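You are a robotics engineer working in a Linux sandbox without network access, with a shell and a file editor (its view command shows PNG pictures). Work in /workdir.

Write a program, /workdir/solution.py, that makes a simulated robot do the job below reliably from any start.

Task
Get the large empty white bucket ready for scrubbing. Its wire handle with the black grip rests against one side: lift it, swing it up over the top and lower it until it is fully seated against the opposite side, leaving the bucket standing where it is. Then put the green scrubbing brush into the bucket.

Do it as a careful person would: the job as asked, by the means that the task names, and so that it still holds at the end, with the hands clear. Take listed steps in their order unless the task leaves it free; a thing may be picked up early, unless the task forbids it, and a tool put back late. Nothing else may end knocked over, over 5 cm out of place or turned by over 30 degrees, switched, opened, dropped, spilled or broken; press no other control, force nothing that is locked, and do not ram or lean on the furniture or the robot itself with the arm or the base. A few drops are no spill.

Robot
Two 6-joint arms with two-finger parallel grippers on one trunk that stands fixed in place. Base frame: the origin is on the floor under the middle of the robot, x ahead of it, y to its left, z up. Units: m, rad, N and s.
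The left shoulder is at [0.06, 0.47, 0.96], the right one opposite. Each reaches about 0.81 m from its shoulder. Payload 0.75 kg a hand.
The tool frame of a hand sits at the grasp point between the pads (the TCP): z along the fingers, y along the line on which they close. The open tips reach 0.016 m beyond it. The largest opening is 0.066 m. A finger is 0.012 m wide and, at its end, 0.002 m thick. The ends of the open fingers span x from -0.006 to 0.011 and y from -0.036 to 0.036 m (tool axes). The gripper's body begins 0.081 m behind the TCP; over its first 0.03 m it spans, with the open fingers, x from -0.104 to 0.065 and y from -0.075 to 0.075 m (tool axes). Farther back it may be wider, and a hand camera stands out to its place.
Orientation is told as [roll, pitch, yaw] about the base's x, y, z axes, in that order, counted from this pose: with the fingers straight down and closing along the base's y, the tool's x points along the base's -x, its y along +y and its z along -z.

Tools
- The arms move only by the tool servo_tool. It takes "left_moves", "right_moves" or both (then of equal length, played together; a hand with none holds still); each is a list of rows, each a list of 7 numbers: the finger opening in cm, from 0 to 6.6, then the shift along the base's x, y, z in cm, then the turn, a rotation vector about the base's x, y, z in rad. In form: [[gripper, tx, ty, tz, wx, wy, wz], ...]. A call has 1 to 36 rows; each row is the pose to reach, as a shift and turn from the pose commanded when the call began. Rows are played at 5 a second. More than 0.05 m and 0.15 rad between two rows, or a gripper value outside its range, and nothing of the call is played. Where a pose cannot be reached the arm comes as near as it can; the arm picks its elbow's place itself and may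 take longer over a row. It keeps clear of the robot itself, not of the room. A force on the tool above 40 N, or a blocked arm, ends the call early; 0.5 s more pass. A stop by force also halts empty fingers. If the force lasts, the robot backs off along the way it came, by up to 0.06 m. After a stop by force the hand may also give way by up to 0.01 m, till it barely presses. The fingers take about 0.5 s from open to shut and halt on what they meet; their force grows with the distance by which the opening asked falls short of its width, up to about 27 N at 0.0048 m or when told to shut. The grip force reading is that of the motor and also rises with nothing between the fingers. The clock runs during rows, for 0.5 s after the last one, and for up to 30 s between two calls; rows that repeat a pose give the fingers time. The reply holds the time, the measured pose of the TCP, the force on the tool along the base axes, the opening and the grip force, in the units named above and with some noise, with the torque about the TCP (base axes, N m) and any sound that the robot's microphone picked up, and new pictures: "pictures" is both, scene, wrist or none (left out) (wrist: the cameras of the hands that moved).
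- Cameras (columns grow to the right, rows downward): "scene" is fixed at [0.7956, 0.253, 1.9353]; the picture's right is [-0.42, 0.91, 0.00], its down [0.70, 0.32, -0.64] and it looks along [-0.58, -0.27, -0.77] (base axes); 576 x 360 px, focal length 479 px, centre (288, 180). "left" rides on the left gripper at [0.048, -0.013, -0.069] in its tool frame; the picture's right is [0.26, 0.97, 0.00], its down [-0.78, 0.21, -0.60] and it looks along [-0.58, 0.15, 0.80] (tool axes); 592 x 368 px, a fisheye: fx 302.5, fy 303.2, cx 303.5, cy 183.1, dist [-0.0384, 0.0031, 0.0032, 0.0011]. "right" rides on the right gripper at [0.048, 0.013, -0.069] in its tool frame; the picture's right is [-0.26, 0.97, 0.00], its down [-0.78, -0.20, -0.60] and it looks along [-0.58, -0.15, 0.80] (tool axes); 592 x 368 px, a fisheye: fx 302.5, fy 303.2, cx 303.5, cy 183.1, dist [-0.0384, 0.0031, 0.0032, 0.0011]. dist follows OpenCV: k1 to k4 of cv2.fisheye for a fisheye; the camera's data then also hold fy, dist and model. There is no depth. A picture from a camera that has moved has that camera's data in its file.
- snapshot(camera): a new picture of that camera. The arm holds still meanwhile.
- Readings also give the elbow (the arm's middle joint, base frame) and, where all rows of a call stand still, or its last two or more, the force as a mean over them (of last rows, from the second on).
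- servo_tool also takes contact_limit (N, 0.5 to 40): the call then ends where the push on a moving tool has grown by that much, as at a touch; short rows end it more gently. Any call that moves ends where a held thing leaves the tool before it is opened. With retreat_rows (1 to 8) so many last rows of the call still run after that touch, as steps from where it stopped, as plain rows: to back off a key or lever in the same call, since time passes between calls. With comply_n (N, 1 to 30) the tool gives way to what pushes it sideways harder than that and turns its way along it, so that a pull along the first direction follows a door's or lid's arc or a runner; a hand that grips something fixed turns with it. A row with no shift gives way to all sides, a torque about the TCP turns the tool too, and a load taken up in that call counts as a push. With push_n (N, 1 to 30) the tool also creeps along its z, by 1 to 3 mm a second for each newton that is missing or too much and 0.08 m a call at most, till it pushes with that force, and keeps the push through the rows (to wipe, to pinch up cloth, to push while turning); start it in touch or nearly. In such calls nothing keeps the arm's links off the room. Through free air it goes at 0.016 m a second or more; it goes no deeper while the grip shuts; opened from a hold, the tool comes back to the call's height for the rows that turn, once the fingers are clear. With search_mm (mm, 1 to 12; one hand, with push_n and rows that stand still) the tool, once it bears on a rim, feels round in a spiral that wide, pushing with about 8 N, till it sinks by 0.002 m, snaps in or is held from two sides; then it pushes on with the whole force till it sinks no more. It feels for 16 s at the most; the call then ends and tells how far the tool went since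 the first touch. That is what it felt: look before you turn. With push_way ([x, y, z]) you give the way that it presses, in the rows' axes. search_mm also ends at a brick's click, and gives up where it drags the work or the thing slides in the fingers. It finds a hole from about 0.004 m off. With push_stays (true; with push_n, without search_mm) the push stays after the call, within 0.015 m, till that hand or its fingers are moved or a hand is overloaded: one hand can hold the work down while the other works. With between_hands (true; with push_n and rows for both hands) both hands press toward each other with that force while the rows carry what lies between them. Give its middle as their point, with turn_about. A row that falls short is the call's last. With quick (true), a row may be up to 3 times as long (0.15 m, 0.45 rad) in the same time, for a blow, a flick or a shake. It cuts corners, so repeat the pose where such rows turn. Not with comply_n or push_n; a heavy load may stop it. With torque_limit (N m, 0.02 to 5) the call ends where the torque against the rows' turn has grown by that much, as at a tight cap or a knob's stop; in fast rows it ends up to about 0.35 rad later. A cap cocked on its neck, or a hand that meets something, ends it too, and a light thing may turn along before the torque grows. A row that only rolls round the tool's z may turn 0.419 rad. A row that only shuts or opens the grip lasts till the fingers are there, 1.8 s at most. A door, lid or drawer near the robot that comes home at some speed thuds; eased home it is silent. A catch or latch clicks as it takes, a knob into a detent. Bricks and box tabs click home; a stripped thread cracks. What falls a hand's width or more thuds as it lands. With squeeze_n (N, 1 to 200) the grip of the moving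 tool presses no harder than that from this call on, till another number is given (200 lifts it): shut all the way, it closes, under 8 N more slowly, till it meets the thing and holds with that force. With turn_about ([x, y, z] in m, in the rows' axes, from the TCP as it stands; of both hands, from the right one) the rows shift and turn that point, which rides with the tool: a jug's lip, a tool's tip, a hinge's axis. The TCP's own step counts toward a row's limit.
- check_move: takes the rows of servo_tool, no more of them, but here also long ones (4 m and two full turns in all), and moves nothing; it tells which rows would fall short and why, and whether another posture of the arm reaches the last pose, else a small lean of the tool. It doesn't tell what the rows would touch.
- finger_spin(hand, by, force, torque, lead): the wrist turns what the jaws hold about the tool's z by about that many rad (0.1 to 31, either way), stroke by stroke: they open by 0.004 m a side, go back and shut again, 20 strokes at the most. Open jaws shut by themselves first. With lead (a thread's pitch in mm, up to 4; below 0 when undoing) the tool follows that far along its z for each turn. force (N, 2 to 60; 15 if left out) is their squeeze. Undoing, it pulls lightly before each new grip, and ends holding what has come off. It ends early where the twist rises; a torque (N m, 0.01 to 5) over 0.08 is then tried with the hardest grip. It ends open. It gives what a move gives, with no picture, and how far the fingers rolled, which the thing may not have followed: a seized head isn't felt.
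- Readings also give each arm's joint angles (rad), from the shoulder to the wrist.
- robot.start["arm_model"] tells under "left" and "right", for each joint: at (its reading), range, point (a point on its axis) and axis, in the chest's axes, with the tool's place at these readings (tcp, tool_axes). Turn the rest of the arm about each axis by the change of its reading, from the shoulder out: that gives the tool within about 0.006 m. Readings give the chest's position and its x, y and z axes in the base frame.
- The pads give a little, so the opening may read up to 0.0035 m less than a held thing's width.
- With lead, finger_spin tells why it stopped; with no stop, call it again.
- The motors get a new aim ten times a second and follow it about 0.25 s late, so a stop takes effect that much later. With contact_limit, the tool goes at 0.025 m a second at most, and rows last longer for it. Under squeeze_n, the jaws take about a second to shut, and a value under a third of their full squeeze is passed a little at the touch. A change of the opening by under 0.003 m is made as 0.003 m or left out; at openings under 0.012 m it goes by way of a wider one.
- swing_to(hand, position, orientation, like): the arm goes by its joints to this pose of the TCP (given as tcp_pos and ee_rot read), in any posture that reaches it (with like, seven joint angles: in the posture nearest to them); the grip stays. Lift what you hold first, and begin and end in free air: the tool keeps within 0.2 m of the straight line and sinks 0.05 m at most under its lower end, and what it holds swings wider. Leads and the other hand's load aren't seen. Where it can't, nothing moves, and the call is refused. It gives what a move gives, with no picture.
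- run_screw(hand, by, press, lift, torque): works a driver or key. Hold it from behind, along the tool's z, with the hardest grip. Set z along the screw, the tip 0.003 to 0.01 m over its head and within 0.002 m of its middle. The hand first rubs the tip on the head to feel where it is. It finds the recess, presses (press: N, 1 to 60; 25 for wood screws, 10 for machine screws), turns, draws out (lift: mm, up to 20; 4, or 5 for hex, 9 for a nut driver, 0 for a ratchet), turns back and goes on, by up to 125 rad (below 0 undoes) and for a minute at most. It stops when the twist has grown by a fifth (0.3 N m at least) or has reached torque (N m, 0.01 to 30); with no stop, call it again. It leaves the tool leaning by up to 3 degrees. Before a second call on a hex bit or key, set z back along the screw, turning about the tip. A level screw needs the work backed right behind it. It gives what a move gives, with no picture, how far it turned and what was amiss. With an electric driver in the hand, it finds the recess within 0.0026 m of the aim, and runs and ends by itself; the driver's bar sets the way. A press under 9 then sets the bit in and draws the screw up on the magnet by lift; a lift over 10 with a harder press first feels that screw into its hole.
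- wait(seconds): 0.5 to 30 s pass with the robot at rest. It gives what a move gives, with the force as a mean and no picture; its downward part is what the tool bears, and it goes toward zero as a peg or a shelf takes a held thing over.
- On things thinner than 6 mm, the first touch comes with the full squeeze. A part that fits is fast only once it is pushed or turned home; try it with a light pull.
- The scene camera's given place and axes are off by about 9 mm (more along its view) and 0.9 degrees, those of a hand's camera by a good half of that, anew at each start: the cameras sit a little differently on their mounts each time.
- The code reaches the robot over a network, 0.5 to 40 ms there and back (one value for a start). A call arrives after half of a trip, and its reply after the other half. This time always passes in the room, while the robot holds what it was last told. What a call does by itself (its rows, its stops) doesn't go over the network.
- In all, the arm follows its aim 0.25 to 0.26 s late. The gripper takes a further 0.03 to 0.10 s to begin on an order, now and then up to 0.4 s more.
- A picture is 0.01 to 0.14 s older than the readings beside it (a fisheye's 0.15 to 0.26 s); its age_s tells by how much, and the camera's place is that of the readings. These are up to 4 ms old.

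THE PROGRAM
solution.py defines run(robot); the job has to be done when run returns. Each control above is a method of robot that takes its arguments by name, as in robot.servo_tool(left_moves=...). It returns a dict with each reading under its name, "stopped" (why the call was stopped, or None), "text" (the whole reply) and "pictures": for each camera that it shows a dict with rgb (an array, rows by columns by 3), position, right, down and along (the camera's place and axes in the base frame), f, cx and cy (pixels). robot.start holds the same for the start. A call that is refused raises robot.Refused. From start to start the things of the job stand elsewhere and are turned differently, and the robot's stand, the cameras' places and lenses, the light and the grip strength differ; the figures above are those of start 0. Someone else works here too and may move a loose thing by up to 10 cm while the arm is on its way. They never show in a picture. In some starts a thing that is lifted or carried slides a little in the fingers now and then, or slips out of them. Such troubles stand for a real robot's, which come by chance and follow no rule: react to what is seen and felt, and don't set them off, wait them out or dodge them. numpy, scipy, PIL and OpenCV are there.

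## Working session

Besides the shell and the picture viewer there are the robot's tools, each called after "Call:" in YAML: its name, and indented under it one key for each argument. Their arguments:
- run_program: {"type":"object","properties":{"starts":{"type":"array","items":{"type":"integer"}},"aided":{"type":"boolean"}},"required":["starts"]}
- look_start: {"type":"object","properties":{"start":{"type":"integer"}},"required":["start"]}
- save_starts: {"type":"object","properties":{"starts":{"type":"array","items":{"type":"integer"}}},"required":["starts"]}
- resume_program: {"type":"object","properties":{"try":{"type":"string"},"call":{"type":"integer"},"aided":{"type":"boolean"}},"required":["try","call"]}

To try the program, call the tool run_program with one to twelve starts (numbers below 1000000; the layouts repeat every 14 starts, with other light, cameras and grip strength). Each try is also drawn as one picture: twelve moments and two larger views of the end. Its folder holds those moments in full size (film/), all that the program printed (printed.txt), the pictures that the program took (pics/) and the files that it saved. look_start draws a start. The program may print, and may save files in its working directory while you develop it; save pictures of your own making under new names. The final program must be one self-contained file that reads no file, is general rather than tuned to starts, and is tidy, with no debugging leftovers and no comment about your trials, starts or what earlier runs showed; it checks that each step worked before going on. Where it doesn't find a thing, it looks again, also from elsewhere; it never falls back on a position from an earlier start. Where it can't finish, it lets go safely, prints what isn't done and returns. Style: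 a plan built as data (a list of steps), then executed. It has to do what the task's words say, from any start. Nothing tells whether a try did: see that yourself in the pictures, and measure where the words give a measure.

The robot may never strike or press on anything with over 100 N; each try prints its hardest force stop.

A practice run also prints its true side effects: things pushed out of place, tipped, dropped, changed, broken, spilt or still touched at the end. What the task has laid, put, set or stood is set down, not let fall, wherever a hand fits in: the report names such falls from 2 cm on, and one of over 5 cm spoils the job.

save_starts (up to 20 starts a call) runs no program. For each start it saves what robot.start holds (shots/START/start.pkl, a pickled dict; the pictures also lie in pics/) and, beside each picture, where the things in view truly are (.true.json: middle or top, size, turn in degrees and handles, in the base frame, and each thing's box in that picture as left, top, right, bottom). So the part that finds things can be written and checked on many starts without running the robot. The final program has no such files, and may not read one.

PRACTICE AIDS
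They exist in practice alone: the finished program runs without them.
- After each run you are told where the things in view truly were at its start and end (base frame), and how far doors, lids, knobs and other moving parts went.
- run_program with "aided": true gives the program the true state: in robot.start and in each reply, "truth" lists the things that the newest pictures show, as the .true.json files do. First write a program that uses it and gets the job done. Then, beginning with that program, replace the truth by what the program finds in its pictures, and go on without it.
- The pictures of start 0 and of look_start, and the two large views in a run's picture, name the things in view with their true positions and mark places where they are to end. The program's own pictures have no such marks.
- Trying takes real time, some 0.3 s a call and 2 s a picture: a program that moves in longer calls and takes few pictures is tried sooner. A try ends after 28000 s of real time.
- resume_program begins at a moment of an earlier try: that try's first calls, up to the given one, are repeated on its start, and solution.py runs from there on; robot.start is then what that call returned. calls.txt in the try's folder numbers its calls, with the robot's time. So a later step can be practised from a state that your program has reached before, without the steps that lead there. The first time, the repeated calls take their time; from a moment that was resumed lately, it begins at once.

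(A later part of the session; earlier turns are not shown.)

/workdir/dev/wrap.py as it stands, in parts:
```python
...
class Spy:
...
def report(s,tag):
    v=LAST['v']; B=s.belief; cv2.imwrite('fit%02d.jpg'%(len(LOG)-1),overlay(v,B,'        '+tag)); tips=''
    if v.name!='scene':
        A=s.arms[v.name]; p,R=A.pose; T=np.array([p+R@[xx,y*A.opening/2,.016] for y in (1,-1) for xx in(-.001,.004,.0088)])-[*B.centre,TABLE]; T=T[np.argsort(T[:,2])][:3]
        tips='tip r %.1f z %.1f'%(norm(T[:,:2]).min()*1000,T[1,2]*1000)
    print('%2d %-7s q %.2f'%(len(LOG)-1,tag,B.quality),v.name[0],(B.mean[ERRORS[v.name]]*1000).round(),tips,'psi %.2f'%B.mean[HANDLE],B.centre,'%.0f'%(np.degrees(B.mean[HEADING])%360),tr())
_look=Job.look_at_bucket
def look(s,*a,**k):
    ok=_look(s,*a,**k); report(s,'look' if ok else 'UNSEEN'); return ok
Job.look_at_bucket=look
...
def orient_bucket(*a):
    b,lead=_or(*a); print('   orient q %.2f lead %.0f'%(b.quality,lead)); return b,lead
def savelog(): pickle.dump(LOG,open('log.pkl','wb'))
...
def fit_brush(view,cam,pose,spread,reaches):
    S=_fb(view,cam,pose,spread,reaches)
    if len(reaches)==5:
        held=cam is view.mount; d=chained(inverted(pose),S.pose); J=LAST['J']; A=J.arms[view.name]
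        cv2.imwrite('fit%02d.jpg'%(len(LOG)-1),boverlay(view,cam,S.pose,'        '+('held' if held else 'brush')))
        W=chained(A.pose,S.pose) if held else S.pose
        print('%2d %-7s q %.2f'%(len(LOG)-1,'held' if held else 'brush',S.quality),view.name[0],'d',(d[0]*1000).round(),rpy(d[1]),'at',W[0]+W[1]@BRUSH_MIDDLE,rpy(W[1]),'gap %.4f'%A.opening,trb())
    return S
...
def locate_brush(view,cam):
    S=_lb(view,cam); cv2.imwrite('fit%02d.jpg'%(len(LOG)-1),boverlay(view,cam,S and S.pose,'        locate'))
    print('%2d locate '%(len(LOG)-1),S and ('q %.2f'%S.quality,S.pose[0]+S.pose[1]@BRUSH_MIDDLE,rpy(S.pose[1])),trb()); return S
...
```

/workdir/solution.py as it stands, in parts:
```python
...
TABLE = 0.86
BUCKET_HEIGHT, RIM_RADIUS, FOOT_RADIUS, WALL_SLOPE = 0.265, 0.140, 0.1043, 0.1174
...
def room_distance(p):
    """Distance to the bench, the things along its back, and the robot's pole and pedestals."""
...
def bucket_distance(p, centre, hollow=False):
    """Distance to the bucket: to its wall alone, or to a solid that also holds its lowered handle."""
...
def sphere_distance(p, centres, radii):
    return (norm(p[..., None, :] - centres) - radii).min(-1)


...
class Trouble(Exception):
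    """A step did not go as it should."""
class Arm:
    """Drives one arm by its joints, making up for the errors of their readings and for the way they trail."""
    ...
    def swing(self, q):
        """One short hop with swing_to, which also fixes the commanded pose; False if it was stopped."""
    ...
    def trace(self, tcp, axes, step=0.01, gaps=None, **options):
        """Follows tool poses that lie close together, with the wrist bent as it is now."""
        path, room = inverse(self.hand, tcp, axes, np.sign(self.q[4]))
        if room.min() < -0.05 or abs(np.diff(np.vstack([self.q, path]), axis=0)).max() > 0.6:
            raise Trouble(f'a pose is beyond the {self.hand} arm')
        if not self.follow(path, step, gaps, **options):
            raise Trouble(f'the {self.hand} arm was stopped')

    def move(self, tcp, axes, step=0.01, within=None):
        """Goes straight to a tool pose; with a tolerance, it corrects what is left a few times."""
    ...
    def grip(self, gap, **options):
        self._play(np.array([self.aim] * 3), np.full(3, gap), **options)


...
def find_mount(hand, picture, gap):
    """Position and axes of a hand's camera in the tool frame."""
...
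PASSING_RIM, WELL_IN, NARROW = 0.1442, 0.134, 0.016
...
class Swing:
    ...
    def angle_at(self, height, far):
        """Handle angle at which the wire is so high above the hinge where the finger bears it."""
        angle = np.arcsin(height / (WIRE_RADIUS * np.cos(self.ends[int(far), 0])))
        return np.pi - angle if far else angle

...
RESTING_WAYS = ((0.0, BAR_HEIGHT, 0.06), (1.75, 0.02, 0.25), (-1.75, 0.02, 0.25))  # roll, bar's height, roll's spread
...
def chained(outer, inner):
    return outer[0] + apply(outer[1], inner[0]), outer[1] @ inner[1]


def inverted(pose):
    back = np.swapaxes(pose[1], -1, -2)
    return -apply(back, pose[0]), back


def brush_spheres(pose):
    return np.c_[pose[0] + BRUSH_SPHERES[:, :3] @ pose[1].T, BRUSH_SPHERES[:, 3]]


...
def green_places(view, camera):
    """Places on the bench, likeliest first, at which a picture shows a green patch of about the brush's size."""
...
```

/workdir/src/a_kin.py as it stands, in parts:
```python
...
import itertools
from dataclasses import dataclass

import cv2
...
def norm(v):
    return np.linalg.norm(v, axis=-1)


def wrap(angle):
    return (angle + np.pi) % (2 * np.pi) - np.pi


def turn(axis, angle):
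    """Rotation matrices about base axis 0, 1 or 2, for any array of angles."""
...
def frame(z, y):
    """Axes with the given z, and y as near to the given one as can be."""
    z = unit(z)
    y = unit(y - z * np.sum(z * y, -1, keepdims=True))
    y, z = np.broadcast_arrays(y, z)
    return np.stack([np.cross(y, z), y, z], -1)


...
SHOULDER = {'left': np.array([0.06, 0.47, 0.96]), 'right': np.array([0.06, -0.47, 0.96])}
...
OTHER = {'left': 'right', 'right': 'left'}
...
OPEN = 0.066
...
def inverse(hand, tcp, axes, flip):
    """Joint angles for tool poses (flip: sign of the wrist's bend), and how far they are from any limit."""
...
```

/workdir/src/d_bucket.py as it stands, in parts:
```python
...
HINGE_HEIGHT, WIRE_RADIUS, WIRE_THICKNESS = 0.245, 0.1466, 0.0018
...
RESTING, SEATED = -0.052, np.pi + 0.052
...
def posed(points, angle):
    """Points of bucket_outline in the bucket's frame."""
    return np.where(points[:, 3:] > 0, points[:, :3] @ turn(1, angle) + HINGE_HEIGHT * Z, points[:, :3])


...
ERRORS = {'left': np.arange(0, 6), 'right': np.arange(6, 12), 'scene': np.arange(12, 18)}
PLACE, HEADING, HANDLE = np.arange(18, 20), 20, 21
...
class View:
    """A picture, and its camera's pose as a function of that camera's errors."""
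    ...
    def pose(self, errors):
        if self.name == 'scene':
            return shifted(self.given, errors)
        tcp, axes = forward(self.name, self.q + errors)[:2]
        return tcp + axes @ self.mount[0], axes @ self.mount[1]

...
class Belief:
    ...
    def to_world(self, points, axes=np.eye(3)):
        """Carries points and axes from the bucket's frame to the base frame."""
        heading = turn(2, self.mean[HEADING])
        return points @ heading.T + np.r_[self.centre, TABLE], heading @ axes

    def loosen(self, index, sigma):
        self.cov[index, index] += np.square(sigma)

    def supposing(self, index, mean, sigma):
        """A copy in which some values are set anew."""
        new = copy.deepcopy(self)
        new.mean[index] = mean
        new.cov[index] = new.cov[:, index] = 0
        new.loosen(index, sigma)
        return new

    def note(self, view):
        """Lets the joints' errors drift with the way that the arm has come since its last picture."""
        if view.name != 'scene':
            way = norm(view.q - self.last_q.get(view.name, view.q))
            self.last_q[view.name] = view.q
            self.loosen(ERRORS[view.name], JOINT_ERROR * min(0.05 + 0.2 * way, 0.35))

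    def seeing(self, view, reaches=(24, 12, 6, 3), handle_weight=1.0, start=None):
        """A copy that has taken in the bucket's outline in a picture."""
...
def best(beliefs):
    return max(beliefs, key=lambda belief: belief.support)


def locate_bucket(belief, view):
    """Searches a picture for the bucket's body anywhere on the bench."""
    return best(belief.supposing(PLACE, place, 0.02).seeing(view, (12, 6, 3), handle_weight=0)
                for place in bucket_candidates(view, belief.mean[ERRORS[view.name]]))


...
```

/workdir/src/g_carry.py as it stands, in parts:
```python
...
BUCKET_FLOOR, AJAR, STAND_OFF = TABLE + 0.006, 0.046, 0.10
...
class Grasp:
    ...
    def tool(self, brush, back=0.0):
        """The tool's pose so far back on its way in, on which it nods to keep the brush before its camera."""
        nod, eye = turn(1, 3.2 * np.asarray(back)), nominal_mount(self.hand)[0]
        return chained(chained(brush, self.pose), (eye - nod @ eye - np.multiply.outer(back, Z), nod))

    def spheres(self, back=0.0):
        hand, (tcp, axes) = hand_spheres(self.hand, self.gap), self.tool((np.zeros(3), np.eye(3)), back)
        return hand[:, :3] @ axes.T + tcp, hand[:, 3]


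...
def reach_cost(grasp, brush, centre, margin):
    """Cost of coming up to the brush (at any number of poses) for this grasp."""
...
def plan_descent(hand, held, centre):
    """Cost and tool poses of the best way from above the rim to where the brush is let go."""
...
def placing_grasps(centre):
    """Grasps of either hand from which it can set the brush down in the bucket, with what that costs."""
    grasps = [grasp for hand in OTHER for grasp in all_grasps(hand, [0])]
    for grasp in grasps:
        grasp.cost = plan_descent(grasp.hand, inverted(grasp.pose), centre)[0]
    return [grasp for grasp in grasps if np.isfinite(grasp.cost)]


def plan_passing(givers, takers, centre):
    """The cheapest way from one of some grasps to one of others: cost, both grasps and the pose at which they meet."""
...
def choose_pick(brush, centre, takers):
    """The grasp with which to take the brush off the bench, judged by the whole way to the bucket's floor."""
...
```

```bash
cd /workdir; cat > src/j_job.py <<'EOF'


# ----------------------------------------------------------------------------
# The job
# ----------------------------------------------------------------------------
class Job:
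    def __init__(self, robot):
        self.robot = robot
        self.arms = {hand: Arm(robot, hand) for hand in OTHER}
        self.mounts = {hand: find_mount(hand, robot.start['pictures'][hand], arm.opening)
                       for hand, arm in self.arms.items()}
        self.belief, self.oriented = Belief(), False
        self.swing, self.deeper = None, 0.0
        self.brush, self.in_bucket = None, False
        self.holder, self.held, self.takers = None, None, None
        self.way_out = {}

    # What is so ----------------------------------------------------------------

    def handle_is_down(self):
        return self.belief.mean[HANDLE] > SEATED - 0.08

    def brush_is_in(self):
        return self.in_bucket

    def brush_is_taken(self):
        return self.in_bucket or self.holder is not None

    # Seeing --------------------------------------------------------------------

    def settle(self, seconds=0.5):
        reading = self.robot.wait(seconds=seconds)
        for arm in self.arms.values():
            arm.reading = reading

    def picture(self, name):
        self.settle()
        picture = self.robot.snapshot(camera=name)['pictures'][name]
        if name == 'scene':
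            return View(picture)
        arm = self.arms[name]
        if arm.opening > OPEN - 0.002 and self.mounts[name][1] < 0.9:
            self.mounts[name] = max(self.mounts[name], find_mount(name, picture, arm.opening), key=lambda m: m[1])
        view = View(picture, arm, self.mounts[name][0])
        self.belief.note(view)
        return view

    def camera(self, view):
        return view.pose(self.belief.mean[ERRORS[view.name]])

    def believe(self, belief):
        self.belief = belief
        for hand, arm in self.arms.items():
            arm.error = belief.mean[ERRORS[hand]]

    def look_at_bucket(self, hand, angles=(), reaches=(24, 12, 6, 3)):
        """Corrects the belief from a hand's picture, with the handle near one of these angles."""
        view = self.picture(hand)
        view.blind = np.maximum(view.blind, cv2.dilate(view.is_green.astype(np.float32), np.ones((9, 9))))
        self.belief.loosen(np.r_[PLACE, HEADING], [0.001, 0.001, 0.005])
        guesses = [self.belief.supposing(HANDLE, angle, 0.01 if angle in (RESTING, SEATED) else 0.08)
                   for angle in angles]
        found = best(guess.seeing(view, reaches) for guess in guesses or [self.belief])
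        if found.quality < 0.42:
            raise Trouble('the bucket is not where it was')
        self.believe(found)

    def look_at_brush(self, hand, shift, turning):
        """Corrects the brush's pose, known to about this shift and turn, from a hand's picture."""
        view, reach = self.picture(hand), int(np.clip(3000 * shift, 12, 80))
        seen = fit_brush(view, self.camera(view), self.brush, [shift] * 3 + [turning] * 3, (reach, reach // 2, 12, 6, 3))
        if seen.quality < 0.4:
            raise Trouble('the brush is not where it was')
        self.brush = seen.pose

    def hold(self, hand, held):
        """Notes which hand has the brush, and the brush's pose in it."""
        self.holder, self.held = hand, held
        for arm in self.arms.values():
            arm.load = brush_spheres(held) if arm.hand == hand else np.zeros((0, 4))

    def check_hold(self):
        """Makes sure that the brush is in the hand, and sees how it sits there."""
        view = self.picture(self.holder)
        if not self.arms[self.holder].has_brush:
            raise Trouble('the brush slipped out of the hand')
        seen = fit_brush(view, view.mount, self.held, [0.005] * 3 + [0.12] * 3, (50, 25, 12, 6, 3))
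        if seen.quality > 0.4:
            self.hold(self.holder, seen.pose)

    # Moving --------------------------------------------------------------------

    def clearance(self, hand):
        """A function that tells how far an arm, at given joint angles, keeps from everything."""
        others = [np.column_stack(self.arms[OTHER[hand]].spheres())]
        if self.brush and not self.holder:
            others.append(brush_spheres(self.brush))
        if np.sin(self.belief.mean[HANDLE]) > 0.2:
            wire = np.c_[turn(2, np.linspace(-1.5, 1.5, 21))[..., 0] * WIRE_RADIUS, np.ones(21)]
            others.append(np.c_[self.belief.to_world(posed(wire, self.belief.mean[HANDLE]))[0], np.full(21, 0.012)])
        others = np.vstack(others)

        def distance(q):
            centres, radii = self.arms[hand].spheres(q)
            return (np.minimum.reduce([room_distance(centres), bucket_distance(centres, self.belief.centre),
                                       sphere_distance(centres, others[:, :3], others[:, 3])]) - radii).min(-1)
        return distance

    def travel(self, hand, tcp, axes, flip=1):
        q, room = inverse(hand, tcp, axes, flip)
        if room < 0:
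            raise Trouble(f'a pose is beyond the {hand} arm')
        self.arms[hand].travel(q, self.clearance(hand))

    def park(self, hand):
        arm = self.arms[hand]
        if abs(arm.q - arm.home).max() > 0.2:
            arm.travel(arm.home, self.clearance(hand))

    def aim_camera(self, hand, target, azimuth, distance, height):
        """Brings a hand's camera to about this side of a target, and points it there; False if it can't."""
        spread = np.array(list(itertools.product([0, -0.25, 0.25, -0.5, 0.5], [0, -0.06, 0.06, 0.12], [0, -0.06])))
        eyes = (target + turn(2, azimuth + spread[:, 0])[..., 0] * (distance + spread[:, 1:2])
                + (height + spread[:, 2:]) * Z)
        position, axes = self.mounts[hand][0]
        cameras = frame(target - eyes, X + Y)[:, None] @ turn(2, np.arange(0, 2 * np.pi, 0.13)) @ turn(0, -0.15)
        tools = cameras @ axes.T
        q, room = inverse(hand, eyes[:, None] - tools @ position, tools, 1)
        cost = 0.3 * norm(q - self.arms[hand].q) + (abs(spread) @ [1.0, 4, 4])[:, None]
        usable = (room > 0.15) & (self.clearance(hand)(q) > 0.06)
        if usable.any():
            self.arms[hand].travel(q[usable][cost[usable].argmin()], self.clearance(hand))
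        return usable.any()

    def overlook_bucket(self, hand, azimuth, distance=0.26):
        return self.aim_camera(hand, np.r_[self.belief.centre, TABLE + HINGE_HEIGHT], azimuth, distance, 0.3)

    def wire_pose(self, angle, **changes):
        return self.belief.to_world(*self.swing.pose(angle, deeper=self.deeper, **changes)[:2])

    def sweep(self, start, end, step=0.007):
        angles = np.linspace(start, end, int(abs(end - start) / 0.03) + 2)[1:]
        self.arms[self.swing.hand].trace(*self.wire_pose(angles), step, self.swing.pose(angles)[2])

    def take_brush(self, grasp):
        """Comes up to the brush, looking at it on the way, and shuts the fingers on its bar."""
        arm = self.arms[grasp.hand]
        self.travel(grasp.hand, *grasp.tool(self.brush, STAND_OFF))
        self.look_at_brush(grasp.hand, 0.025, 0.12)
        arm.move(*grasp.tool(self.brush, 0.05))
        self.look_at_brush(grasp.hand, 0.006, 0.05)
        arm.grip(grasp.gap)
        arm.move(*grasp.tool(self.brush), within=0.002)
        self.look_at_brush(grasp.hand, 0.003, 0.03)
        arm.move(*grasp.tool(self.brush), within=0.002)
        arm.grip(0)
        if not arm.has_brush:
            raise Trouble('the fingers missed the brush')
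        self.hold(grasp.hand, inverted(grasp.pose))

    def let_go(self, grasp):
        """Opens the fingers and draws the hand back the way it would come for this grasp."""
        arm = self.arms[grasp.hand]
        arm.grip(grasp.gap)
        arm.trace(*grasp.tool(chained(arm.pose, inverted(grasp.pose)), np.linspace(0, STAND_OFF, 11)[1:]))
        arm.grip(OPEN)

    def descent(self):
        cost, poses = plan_descent(self.holder, self.held, self.belief.centre)
        if not np.isfinite(cost):
            raise Trouble('as it is held, the brush cannot be set down in the bucket')
        return poses

    def leave_bucket(self, arm):
        tcp, axes = self.way_out.pop(arm.hand)
        nearest = norm(tcp - arm.pose[0]).argmin()
        arm.trace(tcp[nearest::-1], axes[nearest::-1])

    def lay_brush_aside(self):
        """Sets the held brush down on a free part of the bench."""
        grasp, arm = Grasp(self.holder, inverted(self.held), AJAR), self.arms[self.holder]
        self.park(OTHER[self.holder])
        position, axes = plan_laying_aside(grasp, self.belief.centre)
        self.travel(grasp.hand, *grasp.tool((position + 0.04 * Z, axes)))
        arm.move(*grasp.tool((position - 0.005 * Z, axes)), step=0.004)
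        self.hold(None, None)
        self.brush = position, axes
        self.let_go(grasp)

    def back_off(self):
        """After a trouble: notes whether the brush is still held, and takes the hands out of tight places."""
        self.settle(1.0)
        if self.holder and not self.arms[self.holder].has_brush:
            self.hold(None, None)
            self.brush = None
        for hand, arm in self.arms.items():
            if hand != self.holder and arm.gap < NARROW / 2:
                arm.grip(AJAR)
            if hand in self.way_out:
                self.leave_bucket(arm)
            elif hand != self.holder and self.clearance(hand)(arm.q) < 0.03:
                tcp, axes = arm.pose
                arm.move(tcp - 0.06 * axes[:, 2], axes)
            if hand != self.holder and arm.gap < OPEN:
                arm.grip(OPEN)

    # Steps with the handle -----------------------------------------------------

    def get_ready(self):
        for arm in self.arms.values():
            if not arm.swing(arm.q):
                raise Trouble(f'the {arm.hand} arm does not answer')

    def find_bucket(self):
        """Finds the bucket's body in the scene's picture, then its turn and its handle from a hand."""
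        known = self.belief if self.oriented else self.belief.supposing(HEADING, np.pi, 0.5)
        seen = locate_bucket(known, self.picture('scene'))
        if seen.quality > 0.5:
            self.believe(seen)
        near = min(OTHER, key=lambda hand: norm(SHOULDER[hand][:2] - self.belief.centre))
        for hand, swerve in ((near, 0.3), (OTHER[near], 0.5), (near, 1.4), (OTHER[near], 1.4)):
            self.park(OTHER[hand])
            if not self.overlook_bucket(hand, np.pi - swerve * np.sign(SHOULDER[hand][1])):
                continue
            view = self.picture(hand)
            body = locate_bucket(self.belief, view)
            seen, lead = recover_handle(body, view) if self.oriented else orient_bucket(self.belief, view, body)
            if seen.quality > 0.5:
                self.believe(seen)
                if lead > 12:
                    self.oriented = True
                    return
        raise Trouble('the bucket and its handle were not found')

    def reach_under_wire(self):
        self.swing = choose_swing(self.belief)
        hand, arm, angle = self.swing.hand, self.arms[self.swing.hand], self.belief.mean[HANDLE]
        self.park(OTHER[hand])
        if self.overlook_bucket(hand, self.belief.mean[HEADING] + self.swing.side * self.swing.ends[0, 0]):
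            self.look_at_bucket(hand, reaches=(40, 20, 8, 3))
        self.travel(hand, *self.wire_pose(angle, below=-0.01, back=0.07), self.swing.flip)
        for back in (0.03, 0.008, 0.0):
            self.look_at_bucket(hand)
            arm.move(*self.wire_pose(angle, below=0.01, back=back), within=0.003 if back else 0.001)

    def lift_handle(self):
        hand, start = self.swing.hand, self.belief.mean[HANDLE]
        raised = max(start, self.swing.angle_at(0.046, far=False))
        self.look_at_bucket(hand, reaches=(8, 3))
        self.arms[hand].move(*self.wire_pose(start, below=0.003), within=0.001)
        self.sweep(start, raised, step=0.004)
        self.look_at_bucket(hand, (RESTING, raised))
        if self.belief.mean[HANDLE] < raised / 2:
            self.deeper = min(self.deeper + 0.0015, 0.003)
            raise Trouble('the handle did not come up')

    def swing_over(self):
        start = max(self.belief.mean[HANDLE], self.swing.angle_at(0.046, far=False))
        stops = [start] + [angle for angle in (1.1, 2.1, self.swing.angle_at(0.046, far=True)) if angle > start]
        for start, end in zip(stops, stops[1:]):
            self.sweep(start, end)
            self.look_at_bucket(self.swing.hand, (RESTING, end - 0.2, end, end + 0.2, SEATED))
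            if self.belief.mean[HANDLE] < 0.2:
                raise Trouble('the handle slipped back')

    def lower_handle(self):
        hand, arm = self.swing.hand, self.arms[self.swing.hand]
        stops = [self.swing.angle_at(height, far=True) for height in (0.046, 0.029)] + [SEATED]
        self.deeper = 0.0
        for start, end in zip(stops, stops[1:]):
            self.sweep(start, end, step=0.004)
            self.look_at_bucket(hand, (end, SEATED))
            arm.move(*self.wire_pose(end), within=0.001)
        arm.move(*self.wire_pose(SEATED, below=0.01))
        arm.move(*self.wire_pose(SEATED, below=0.01, back=0.05))
        self.look_at_bucket(hand, (SEATED - 0.3, SEATED - 0.05))
        if not self.handle_is_down():
            raise Trouble('the handle is not seated')

    # Steps with the brush ------------------------------------------------------

    def find_brush(self):
        """Looks from a hand where the scene's picture shows green, then along the bench and in the bucket."""
        self.clear_hands()
        view = self.picture('scene')
        bench = [np.array([0.42, y, TABLE]) for y in (0.25, 0.5, 0.05, -0.3)]
        for place in green_places(view, self.camera(view)) + bench:
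            hand = min(OTHER, key=lambda hand: norm(SHOULDER[hand] - place))
            toward = SHOULDER[hand] - place
            self.park(OTHER[hand])
            if self.aim_camera(hand, place, np.arctan2(toward[1], toward[0]), 0.09, 0.28):
                view = self.picture(hand)
                seen = locate_brush(view, self.camera(view))
                if seen and norm(seen.pose[0][:2] - self.belief.centre) > FOOT_RADIUS:
                    self.brush = seen.pose
                    return
        self.check_brush()

    def pick_up_brush(self):
        self.takers = placing_grasps(self.belief.centre)
        grasp = choose_pick(self.brush, self.belief.centre, self.takers)
        self.park(OTHER[grasp.hand])
        self.take_brush(grasp)
        tcp, axes = self.arms[grasp.hand].pose
        self.arms[grasp.hand].move(tcp + 0.05 * Z, axes)
        self.check_hold()

    def pass_brush(self):
        """Gives the brush to the other hand if that one can set it down better."""
        giver, arm = Grasp(self.holder, inverted(self.held), AJAR), self.arms[self.holder]
        cost, _, taker, meeting = plan_passing([giver], self.takers, self.belief.centre)
        alone = plan_descent(self.holder, self.held, self.belief.centre)[0]
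        if not np.isfinite(min(cost, alone)):
            self.lay_brush_aside()
            raise Trouble('the brush has to be taken in another way')
        self.park(OTHER[self.holder])
        if cost < alone:
            self.travel(giver.hand, *giver.tool(meeting))
            self.check_hold()
            self.brush = chained(arm.pose, self.held)
            self.take_brush(taker)
            self.let_go(giver)
            self.park(giver.hand)
            self.check_hold()

    def bring_over_bucket(self):
        tcp, axes = self.descent()
        self.travel(self.holder, tcp[0], axes[0])
        self.check_hold()
        self.look_at_bucket(self.holder, reaches=(50, 24, 12, 6, 3))

    def set_down_brush(self):
        arm = self.arms[self.holder]
        tcp, axes = self.way_out[arm.hand] = self.descent()
        third = len(tcp) // 3
        arm.move(tcp[0], axes[0])
        arm.trace(tcp[:third], axes[:third])
        self.look_at_bucket(arm.hand)
        self.check_hold()
        tcp, axes = self.way_out[arm.hand] = self.descent()
        arm.move(tcp[third], axes[third])
        arm.trace(tcp[third:], axes[third:], step=0.007)
        arm.move(tcp[-1] - 0.003 * Z, axes[-1], within=0.003)
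        self.check_hold()
        arm.grip(AJAR)
        self.hold(None, None)
        self.brush = None
        self.leave_bucket(arm)
        arm.grip(OPEN)

    def check_brush(self):
        """Looks into the bucket for the brush, with either hand."""
        for hand in sorted(OTHER, key=lambda hand: norm(self.arms[hand].pose[0][:2] - self.belief.centre)):
            toward = SHOULDER[hand][:2] - self.belief.centre
            self.park(OTHER[hand])
            if self.overlook_bucket(hand, np.arctan2(toward[1], toward[0]), 0.08):
                view = self.picture(hand)
                self.in_bucket = any(norm(place[:2] - self.belief.centre) < RIM_RADIUS
                                     for place in green_places(view, self.camera(view)))
                if self.in_bucket:
                    return
        raise Trouble('the brush is not to be seen in the bucket')

    def clear_hands(self):
        for hand in sorted(OTHER, key=lambda hand: self.arms[hand].pose[0][2], reverse=True):
            self.park(hand)
EOF
cat > src/z_run.py <<'EOF'


# ----------------------------------------------------------------------------
# The plan, and carrying it out
# ----------------------------------------------------------------------------
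@dataclass
class Step:
    what: str
    action: Callable
    retry_from: str = None
    unless: Callable = None


PLAN = [
    Step('get the arms ready', Job.get_ready),
    Step('find the bucket', Job.find_bucket),
    Step('reach under the handle', Job.reach_under_wire, 'find the bucket', Job.handle_is_down),
    Step('lift the handle', Job.lift_handle, 'find the bucket', Job.handle_is_down),
    Step('swing the handle over the top', Job.swing_over, 'find the bucket', Job.handle_is_down),
    Step('lower the handle till it is seated', Job.lower_handle, 'find the bucket', Job.handle_is_down),
    Step('find the brush', Job.find_brush, None, Job.brush_is_taken),
    Step('pick up the brush', Job.pick_up_brush, 'find the brush', Job.brush_is_taken),
    Step('get the brush into the better hand', Job.pass_brush, 'find the brush', Job.brush_is_in),
    Step('bring the brush over the bucket', Job.bring_over_bucket, 'find the brush', Job.brush_is_in),
    Step('set the brush down in the bucket', Job.set_down_brush, 'find the brush', Job.brush_is_in),
    Step('see the brush in the bucket', Job.check_brush, 'find the brush', Job.brush_is_in),
    Step('take the hands clear', Job.clear_hands),
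]
TRIES_PER_STEP = 5


def attempt(job, what, action):
    """Runs an action of the job; if it fails, prints why and gives False."""
    try:
        action(job)
        return True
    except (Trouble, job.robot.Refused) as trouble:
        print(f'Could not {what}: {trouble}.')
        return False


def run(robot):
    job, names, failures = Job(robot), [step.what for step in PLAN], Counter()
    index = 0
    while index < len(PLAN):
        step = PLAN[index]
        if (step.unless and step.unless(job)) or attempt(job, step.what, step.action):
            index += 1
            continue
        failures[step.what] += 1
        attempt(job, 'back off', Job.back_off)
        if failures[step.what] == TRIES_PER_STEP:
            if job.holder:
                attempt(job, 'lay the brush aside', Job.lay_brush_aside)
            attempt(job, 'take the hands clear', Job.clear_hands)
            print('Not done: ' + '; '.join(names[index:]) + '.')
            return
        index = names.index(step.retry_from or step.what)
    print('Done: the handle is seated on the other side and the brush is in the bucket.')
EOF
python3 - <<'EOF'
s=open('src/a_kin.py').read()
s=s.replace("from dataclasses import dataclass\n","from collections import Counter\nfrom dataclasses import dataclass\nfrom typing import Callable\n")
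open('src/a_kin.py','w').write(s)
s=open('src/d_bucket.py').read()
s+='''

def recover_handle(body, view):
    """Tries the handle at all the angles at which it can stay, on a bucket whose turn is about known."""
    tries = [body.supposing(HEADING, body.mean[HEADING] + swerve, 0.15).supposing(HANDLE, angle, loose).seeing(view, (10, 4))
             for angle, loose in ((RESTING, 0.01), (SEATED, 0.01), (1.4, 0.12), (1.75, 0.12))
             for swerve in np.arange(-2, 3) * 0.2]
    found = best(tries)
    rival = best(t for t in tries if abs(t.mean[HANDLE] - found.mean[HANDLE]) > 0.8)
    return found, found.support - rival.support
'''
open('src/d_bucket.py','w').write(s)
s=open('src/g_carry.py').read()
s+='''

def plan_laying_aside(grasp, centre):
    """A pose at which a hand can leave the brush on the free part of the bench."""
    options = [((x, y, TABLE + height), turn(2, yaw) @ turn(0, roll))
               for x in np.arange(0.35, 0.52, 0.04) for y in np.arange(0.05, 0.36, 0.04)
               for yaw in np.arange(16) * np.pi / 8 for roll, height, _ in RESTING_WAYS
               if norm(centre - (x, y)) > 0.22]
    places, axes = map(np.array, zip(*options))
    cost = reach_cost(grasp, (places, axes), centre, 0.008) + 5 * abs(places[:, 0] - 0.42) + (1 - axes[:, 2, 2])
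    if not np.isfinite(cost.min()):
        raise Trouble('there is no free place on the bench within reach')
    return places[cost.argmin()], axes[cost.argmin()]
'''
open('src/g_carry.py','w').write(s)
s=open('dev/wrap.py').read()
s=s.replace("""    ok=_look(s,*a,**k); report(s,'look' if ok else 'UNSEEN'); return ok""","""    try: _look(s,*a,**k)
    except Trouble: report(s,'UNSEEN'); raise
    report(s,'look')""")
s+='''
_init=Job.__init__
def init(s,robot): _init(s,Spy(robot)); LAST['J']=s
Job.__init__=init
_fbk=Job.find_bucket
def fbk(s): _fbk(s); report(s,'found')
Job.find_bucket=fbk
_rh=recover_handle
def recover_handle(*a):
    b,lead=_rh(*a); print('   recover q %.2f lead %.0f psi %.2f'%(b.quality,lead,b.mean[HANDLE])); return b,lead
_cs=choose_swing
def choose_swing(b):
    w=_cs(b); print('   swing',w.hand,w.side,w.flip,w.ends.ravel(),[round(float(m[1]),2) for m in LAST['J'].mounts.values()]); return w
'''
open('dev/wrap.py','w').write(s)
EOF
cat > dev/tail.py <<'EOF'
import sys,io
_attempt=attempt
def attempt(job,what,action):
    LAST['step']=what; print('==',what,LAST.get('t')); return _attempt(job,what,action)
_run=run
def run(robot):
    out=sys.stdout; sys.stdout=buf=io.StringIO()
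    try: _run(robot)
    finally:
        sys.stdout=out; savelog(); open('log.txt','w').write(buf.getvalue())
        for l in buf.getvalue().split('\n'):
            if any(k in l for k in ('Could','Done','Not done','!!','take l','take r','swing l','swing r')): print(l[:150])
EOF
cat > dev/mk.sh <<'EOF'
#!/bin/bash
cd /workdir; cat src/[a-y]_*.py dev/util.py dev/wrap.py src/z_run.py dev/tail.py "$@" > solution.py; python3 -m py_compile solution.py
EOF
dev/mk.sh
```

```text
(no output)
```

Call:
run_program:
  starts: [0,1,4,5]
  aided: true

```text
start 0: the program ran to its end; ended at 263 s after 184 calls; force stops 0; side effects: none; picture: runs/022_start0/film.png
truly, at the start (base frame, m): bucket handle middle [0.325, -0.165, 1.098], turned to 93.0 degrees (shut 93.0, open -93.0); scrubbing brush middle [0.365, 0.089, 0.902], turned -65.0 degrees; bucket middle [0.458, -0.17, 0.992], turned -92.0 degrees; wooden spoon middle [0.481, 0.48, 0.868], turned 88.0 degrees
truly, at the end (base frame, m): bucket handle middle [0.475, -0.178, 1.237], turned to -7.1 degrees (shut 93.0, open -93.0); scrubbing brush middle [0.365, 0.089, 0.902], turned -65.0 degrees; bucket middle [0.459, -0.178, 0.992], turned -89.0 degrees; wooden spoon middle [0.481, 0.48, 0.868], turned 88.0 degrees
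truly, parts that move: bucket handle turns from 93 (shut) to -93 (open) degrees: 93 at the start, -7.6 to 93 on the way, -7.1 at the end; bench burner knob turns from 0 (shut) to 160 (open) degrees: 0 at the start, 0 to 0 on the way, 0 at the end
   swing right 1 1 [ 0.5 -0.3  1.1  0.3] [0.9, 0.89]
Could not swing the handle over the top: the handle slipped back.
   swing right 1 1 [ 0.5 -0.3  1.1  0.3] [0.9, 0.89]
Could not swing the handle over the top: the handle slipped back.
   swing right 1 1 [ 0.5 -0.3  1.1  0.3] [0.9, 0.89]
Could not swing the handle over the top: the handle slipped back.
   swing right 1 1 [ 0.5 -0.3  1.1  0.3] [0.9, 0.89]
Could not swing the handle over the top: the handle slipped back.
   swing right 1 1 [ 0.5 -0.3  1.1  0.3] [0.9, 0.89]
Could not swing the handle over the top: the bucket is not where it was.
Not done: swing the handle over the top; lower the handle till it is seated; find the brush; pick up the brush; get the brush into the better hand; br

start 1: the program ran to its end; ended at 396 s after 237 calls; force stops 0; side effects: none; picture: runs/022_start1/film.png
truly, at the start (base frame, m): bucket handle middle [0.304, -0.146, 1.098], turned to 93.0 degrees (shut 93.0, open -93.0); scrubbing brush middle [0.505, 0.128, 0.902], turned 13.0 degrees; bucket middle [0.437, -0.142, 0.992], turned -88.0 degrees; wooden spoon middle [0.545, 0.426, 0.868], turned 88.0 degrees
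truly, at the end (base frame, m): bucket handle middle [0.573, -0.101, 1.098], turned to -93.0 degrees (shut 93.0, open -93.0); scrubbing brush middle [0.428, 0.083, 0.902], turned -111.0 degrees; bucket middle [0.442, -0.125, 0.992], turned -80.0 degrees; wooden spoon middle [0.545, 0.426, 0.868], turned 88.0 degrees
truly, parts that move: bucket handle turns from 93 (shut) to -93 (open) degrees: 93 at the start, -93 to 93 on the way, -93 at the end; bench burner knob turns from 0 (shut) to 160 (open) degrees: 0 at the start, 0 to 0 on the way, 0 at the end; bench burner spark button slides from 0 (shut) to 6 (open) mm: -0 at the start, -0 to -0 on the way, -0 at the end
   swing left -1 1 [0.7  0.   1.1  0.55] [0.88, 0.89]
Could not swing the handle over the top: the handle slipped back.
   swing left -1 1 [0.7  0.   1.1  0.55] [0.88, 0.89]
Could not swing the handle over the top: the handle slipped back.
   swing left -1 1 [0.7  0.   1.1  0.55] [0.88, 0.89]
   take l end-1 t58 cam-in
   take r end+1 t15 cam-out
Could not get the brush into the better hand: a pose is beyond the right arm.
   take r end+1 t15 cam-in
Could not get the brush into the better hand: the brush is not where it was.
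   take r end+1 t15 cam-in
Could not get the brush into the better hand: the brush is not where it was.
   take r end+1 t15 cam-in
Could not get the brush into the better hand: the brush is not where it was.
   take r end+1 t15 cam-in
Could not get the brush into the better hand: the brush is not where it was.
Not done: get the brush into the better hand; bring the brush over the bucket; set the brush down in the bucket; see the brush in the bucket; take the

start 4: the program ran to its end; ended at 338 s after 211 calls; force stops 0; side effects: none; picture: runs/022_start4/film.png
truly, at the start (base frame, m): bucket handle middle [0.425, 0.021, 1.098], turned to 93.0 degrees (shut 93.0, open -93.0); scrubbing brush middle [0.391, 0.277, 0.902], turned 71.0 degrees; bucket middle [0.482, -0.099, 0.992], turned -155.0 degrees
truly, at the end (base frame, m): bucket handle middle [0.533, -0.239, 1.098], turned to -93.0 degrees (shut 93.0, open -93.0); scrubbing brush middle [0.429, 0.122, 0.902], turned 66.0 degrees; bucket middle [0.476, -0.119, 0.992], turned -154.0 degrees; wooden spoon middle [0.645, 0.507, 0.868], turned 88.0 degrees
truly, parts that move: bucket handle turns from 93 (shut) to -93 (open) degrees: 93 at the start, -93 to 93 on the way, -93 at the end; bench burner knob turns from 0 (shut) to 160 (open) degrees: 0 at the start, 0 to 0 on the way, 0 at the end; bench burner spark button slides from 0 (shut) to 6 (open) mm: -0 at the start, -0 to -0 on the way, -0 at the end
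   swing right 1 1 [0.9 0.  0.7 0. ] [0.91, 0.75]
Could not swing the handle over the top: the handle slipped back.
   swing right 1 1 [0.7 0.  0.7 0. ] [0.91, 0.77]
Could not lower the handle till it is seated: the bucket is not where it was.
   take l end+1 t58 cam-out
   take r end-1 t30 cam-out
Could not get the brush into the better hand: the brush is not where it was.
   take r end-1 t30 cam-out
Could not get the brush into the better hand: the brush is not where it was.
   take r end-1 t30 cam-out
Could not get the brush into the better hand: the brush is not where it was.
   take r end-1 t30 cam-out
Could not get the brush into the better hand: the brush is not where it was.
   take r end-1 t30 cam-out
Could not get the brush into the better hand: the brush is not where it was.
Not done: get the brush into the better hand; bring the brush over the bucket; set the brush down in the bucket; see the brush in the bucket; take the

start 5: the program ran to its end; ended at 262 s after 133 calls; force stops 0; side effects: none; picture: runs/022_start5/film.png
truly, at the start (base frame, m): bucket handle middle [0.32, -0.02, 1.098], turned to 93.0 degrees (shut 93.0, open -93.0); scrubbing brush middle [0.431, 0.307, 0.902], turned 177.0 degrees; bucket middle [0.437, -0.084, 0.992], turned -119.0 degrees; wooden spoon middle [0.545, 0.539, 0.868], turned 88.0 degrees; bench burner knob middle [0.632, 0.378, 0.923], turned to 0.0 degrees (shut 0.0, open 160.0)
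truly, at the end (base frame, m): bucket handle middle [0.541, -0.194, 1.098], turned to -93.0 degrees (shut 93.0, open -93.0); scrubbing brush middle [0.431, 0.307, 0.902], turned 177.0 degrees; bucket middle [0.448, -0.099, 0.992], turned -135.0 degrees; wooden spoon middle [0.545, 0.539, 0.868], turned 88.0 degrees; bench burner knob middle [0.632, 0.378, 0.923], turned to 0.0 degrees (shut 0.0, open 160.0)
truly, parts that move: bucket handle turns from 93 (shut) to -93 (open) degrees: 93 at the start, -93 to 93 on the way, -93 at the end; bench burner knob turns from 0 (shut) to 160 (open) degrees: 0 at the start, 0 to 0 on the way, 0 at the end; bench burner spark button slides from 0 (shut) to 6 (open) mm: -0 at the start, -0 to -0 on the way, -0 at the end
   swing right 1 1 [0.7 0.  0.7 0. ] [0.91, 0.71]
Could not reach under the handle: the bucket is not where it was.
   swing right 1 1 [0.7 0.  0.7 0. ] [0.91, 0.71]
Could not lower the handle till it is seated: the bucket is not where it was.
   take l end+1 t58 cam-in
Could not pick up the brush: the brush is not where it was.
   take l end+1 t58 cam-in
Could not pick up the brush: the brush is not where it was.
   take l end+1 t58 cam-in
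Could not pick up the brush: the brush is not where it was.
   take l end+1 t58 cam-in
Could not pick up the brush: the brush is not where it was.
   take l end+1 t58 cam-in
Could not pick up the brush: the brush is not where it was.
Not done: pick up the brush; get the brush into the better hand; bring the brush over the bucket; set the brush down in the bucket; see the brush in t
```

```bash
cd /workdir; head -42 runs/022_start0/log.txt | cut -c1-170; echo; head -40 runs/022_start5/log.txt | cut -c1-170
```

```text
== get the arms ready None
== find the bucket 1.5
   orient q 0.64 lead 29
 1 found   q 0.64 r [ -1. -12. -12.  -7.  -0.   2.] tip r 223.2 z 470.6 psi -0.05 [ 0.458 -0.176] 178  | psi -0.05 [0.458, -0.17] 178 t0
== reach under the handle 7.0
   swing right 1 1 [ 0.5 -0.3  1.1  0.3] [0.9, 0.89]
 2 look    q 0.64 r [ -1.  -4. -21. -11.  -0.  13.] tip r 226.6 z 460.7 psi -0.05 [ 0.459 -0.174] 178  | psi -0.05 [0.458, -0.17] 178 t0
 3 look    q 0.56 r [  2.  14. -16.  -2. -11.   6.] tip r 221.0 z 237.3 psi -0.05 [ 0.466 -0.169] 178  | psi -0.05 [0.458, -0.17] 178 t0
 4 look    q 0.58 r [  2.   8.  -7.  -9. -15.   9.] tip r 172.2 z 226.9 psi -0.05 [ 0.466 -0.171] 178  | psi -0.05 [0.458, -0.17] 178 t0
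 5 look    q 0.57 r [  2.   8.  -7. -10. -14.  10.] tip r 151.5 z 229.3 psi -0.05 [ 0.466 -0.17 ] 177  | psi -0.05 [0.458, -0.17] 178 t0
== lift the handle 27.2
 6 look    q 0.55 r [  2.   9.  -6. -12. -12.  12.] tip r 142.8 z 231.5 psi -0.05 [ 0.466 -0.17 ] 177  | psi -0.05 [0.458, -0.17] 178 t0
 7 look    q 0.62 r [  2.  12. -11. -11. -15.   7.] tip r 125.7 z 287.4 psi 0.39 [ 0.466 -0.17 ] 177  | psi 0.39 [0.458, -0.17] 178 t0
== swing the handle over the top 35.9
 8 look    q 0.61 r [ -3.   7. -15. -12.  -7.  21.] tip r 97.2 z 343.1 psi 1.12 [ 0.466 -0.169] 177  | psi 1.12 [0.459, -0.171] 179 t0
 9 look    q 0.66 r [ -1.  -3. -15. -16.  -7.  16.] tip r 113.5 z 315.3 psi -0.05 [ 0.466 -0.17 ] 177  | psi 1.69 [0.459, -0.171] 179 t0
Could not swing the handle over the top: the handle slipped back.
== back off 49.2
== find the bucket 52.4
   recover q 0.64 lead 23 psi -0.05
11 found   q 0.64 r [ -1.  -5. -18. -18.  -6.  16.] tip r 224.6 z 467.9 psi -0.05 [ 0.463 -0.18 ] 178  | psi -0.05 [0.458, -0.171] 178 t0
== reach under the handle 59.2
   swing right 1 1 [ 0.5 -0.3  1.1  0.3] [0.9, 0.89]
12 look    q 0.64 r [ -2.  -3. -20. -16.  -6.  24.] tip r 224.1 z 463.7 psi -0.05 [ 0.463 -0.178] 177  | psi -0.05 [0.458, -0.171] 178 t0
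13 look    q 0.56 r [  2.  11. -19.   4. -13.   2.] tip r 219.3 z 238.7 psi -0.05 [ 0.466 -0.172] 178  | psi -0.05 [0.458, -0.171] 178 t0
14 look    q 0.60 r [  1.   3.  -4.  -9. -17.   7.] tip r 174.2 z 226.4 psi -0.05 [ 0.466 -0.173] 177  | psi -0.05 [0.458, -0.171] 178 t0
15 look    q 0.61 r [ -0.   6.  -3. -11. -16.   8.] tip r 150.5 z 229.7 psi -0.05 [ 0.465 -0.173] 177  | psi -0.05 [0.458, -0.171] 178 t0
== lift the handle 78.8
16 look    q 0.57 r [  0.   6.  -3. -12. -13.  11.] tip r 144.4 z 230.9 psi -0.05 [ 0.466 -0.173] 177  | psi -0.05 [0.458, -0.171] 178 t0
17 look    q 0.61 r [ -0.   8. -10.  -9. -13.   8.] tip r 126.1 z 288.7 psi 0.39 [ 0.465 -0.173] 177  | psi 0.39 [0.458, -0.171] 178 t0
== swing the handle over the top 86.7
18 look    q 0.66 r [ -7.   4. -16. -13.  -5.  23.] tip r 97.3 z 344.3 psi 1.15 [ 0.466 -0.172] 177  | psi 1.14 [0.458, -0.173] 179 t0
19 look    q 0.62 r [ -4.  -2. -16. -16.  -7.  14.] tip r 112.5 z 315.5 psi -0.05 [ 0.466 -0.172] 178  | psi 1.70 [0.459, -0.173] 179 t0
Could not swing the handle over the top: the handle slipped back.
== back off 100.0
== find the bucket 103.2
   recover q 0.66 lead 25 psi -0.05
21 found   q 0.66 r [ -9.  -6. -18. -21.  -5.  20.] tip r 222.5 z 465.8 psi -0.05 [ 0.465 -0.186] 177  | psi -0.05 [0.458, -0.173] 179 t0
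== reach under the handle 110.0
   swing right 1 1 [ 0.5 -0.3  1.1  0.3] [0.9, 0.89]
22 look    q 0.65 r [ -9.  -4. -24. -20.  -3.  25.] tip r 225.9 z 461.8 psi -0.05 [ 0.464 -0.185] 177  | psi -0.05 [0.458, -0.173] 179 t0
23 look    q 0.57 r [ -5.  12. -17.   2. -10.   3.] tip r 219.4 z 236.0 psi -0.05 [ 0.467 -0.178] 178  | psi -0.05 [0.458, -0.173] 179 t0

== get the arms ready None
== find the bucket 1.6
   orient q 0.55 lead 20
 1 found   q 0.55 r [  2. -13.  -8.  -3.  28. -13.] tip r 194.9 z 452.3 psi -0.06 [ 0.432 -0.093] 149  | psi -0.05 [0.437, -0.084] 151 t0
== reach under the handle 7.3
   swing right 1 1 [0.7 0.  0.7 0. ] [0.91, 0.71]
 2 look    q 0.58 r [  1. -20. -17.   7.  50. -14.] tip r 209.3 z 451.4 psi -0.05 [ 0.426 -0.096] 149  | psi -0.05 [0.437, -0.084] 151 t0
 3 look    q 0.44 r [ -0. -18. -15.   9.  30. -79.] tip r 213.2 z 242.2 psi -0.05 [ 0.424 -0.092] 151  | psi -0.05 [0.437, -0.084] 151 t0
 4 UNSEEN  q 0.44 r [ -0. -18. -15.   9.  30. -79.] tip r 173.8 z 228.1 psi -0.05 [ 0.424 -0.092] 151  | psi -0.05 [0.437, -0.084] 151 t0
Could not reach under the handle: the bucket is not where it was.
== back off 23.1
== find the bucket 26.6
   recover q 0.62 lead 20 psi -0.06
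 6 found   q 0.62 r [ -5. -12.   1.  22.  24. -49.] tip r 192.0 z 438.8 psi -0.06 [ 0.428 -0.085] 151  | psi -0.05 [0.437, -0.084] 151 t0
== reach under the handle 37.1
   swing right 1 1 [0.7 0.  0.7 0. ] [0.91, 0.71]
 7 look    q 0.56 r [ -5. -13.   0.  16.  18. -42.] tip r 213.8 z 447.2 psi -0.05 [ 0.431 -0.085] 151  | psi -0.05 [0.437, -0.084] 151 t0
 8 look    q 0.44 r [ -5. -12.   3.  31.  13. -58.] tip r 216.5 z 241.3 psi -0.05 [ 0.431 -0.082] 151  | psi -0.05 [0.437, -0.084] 151 t0
 9 look    q 0.57 r [ -2. -13.   2.  37.  12. -63.] tip r 176.4 z 227.5 psi -0.05 [ 0.432 -0.08 ] 151  | psi -0.05 [0.437, -0.084] 151 t0
10 look    q 0.53 r [ -3.  -7.  -4.  40.  14. -66.] tip r 152.0 z 228.1 psi -0.05 [ 0.433 -0.079] 152  | psi -0.05 [0.437, -0.084] 151 t0
== lift the handle 56.4
11 look    q 0.57 r [ -4.  -4.  -4.  39.  16. -62.] tip r 142.9 z 229.9 psi -0.05 [ 0.432 -0.079] 151  | psi -0.05 [0.437, -0.084] 151 t0
12 look    q 0.63 r [ -6.   1. -17.  48.  26. -74.] tip r 124.2 z 289.2 psi 0.45 [ 0.431 -0.079] 151  | psi 0.45 [0.437, -0.084] 152 t0
== swing the handle over the top 64.6
13 look    q 0.59 r [-12.   1. -12.  36.  25. -62.] tip r 93.4 z 334.4 psi 1.14 [ 0.431 -0.079] 152  | psi 1.13 [0.437, -0.084] 152 t0
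14 look    q 0.59 r [ -7.  -7.  -4.  21.  28. -40.] tip r 97.2 z 331.7 psi 2.09 [ 0.43  -0.082] 152  | psi 2.10 [0.437, -0.085] 152 t0
15 look    q 0.61 r [ -8.  -2.   0.  30.  22. -37.] tip r 127.7 z 284.8 psi 2.74 [ 0.43  -0.082] 152  | psi 2.74 [0.437, -0.085] 152 t0
== lower the handle till it is seated 81.6
16 look    q 0.54 r [ -3.  -6.   6.  28.  15. -37.] tip r 132.3 z 272.8 psi 2.87 [ 0.432 -0.087] 152  | psi 2.87 [0.439, -0.094] 152 t0
17 UNSEEN  q 0.54 r [ -3.  -6.   6.  28.  15. -37.] tip r 146.5 z 265.3 psi 2.87 [ 0.432 -0.087] 152  | psi 2.93 [0.44, -0.103] 154 t0
Could not lower the handle till it is seated: the bucket is not where it was.
== back off 91.7
== find the bucket 95.3
   recover q 0.61 lead 15 psi 3.19
19 found   q 0.61 r [ -3.  -9.   3.  26.  11. -43.] tip r 193.6 z 445.7 psi 3.19 [ 0.439 -0.094] 132  | psi 3.19 [0.448, -0.099] 135 t0
== find the brush 103.8
21 locate  ('q 0.75', array([0.421, 0.283, 0.903]), array([  5.,  -2., 177.]))  | brush [0.431, 0.307, 0.902] yaw 177 tilt 0 low 0.860
== pick up the brush 112.4
   take l end+1 t58 cam-in
22 brush   q 0.08 l d [  6. -18.   1.] [-2.  0. 10.] at [0.416 0.301 0.903] [   3.   -2. -173.] gap 0.0660  | brush [0.431, 0.307, 0.902] yaw 177 tilt 0 low 0.860
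```

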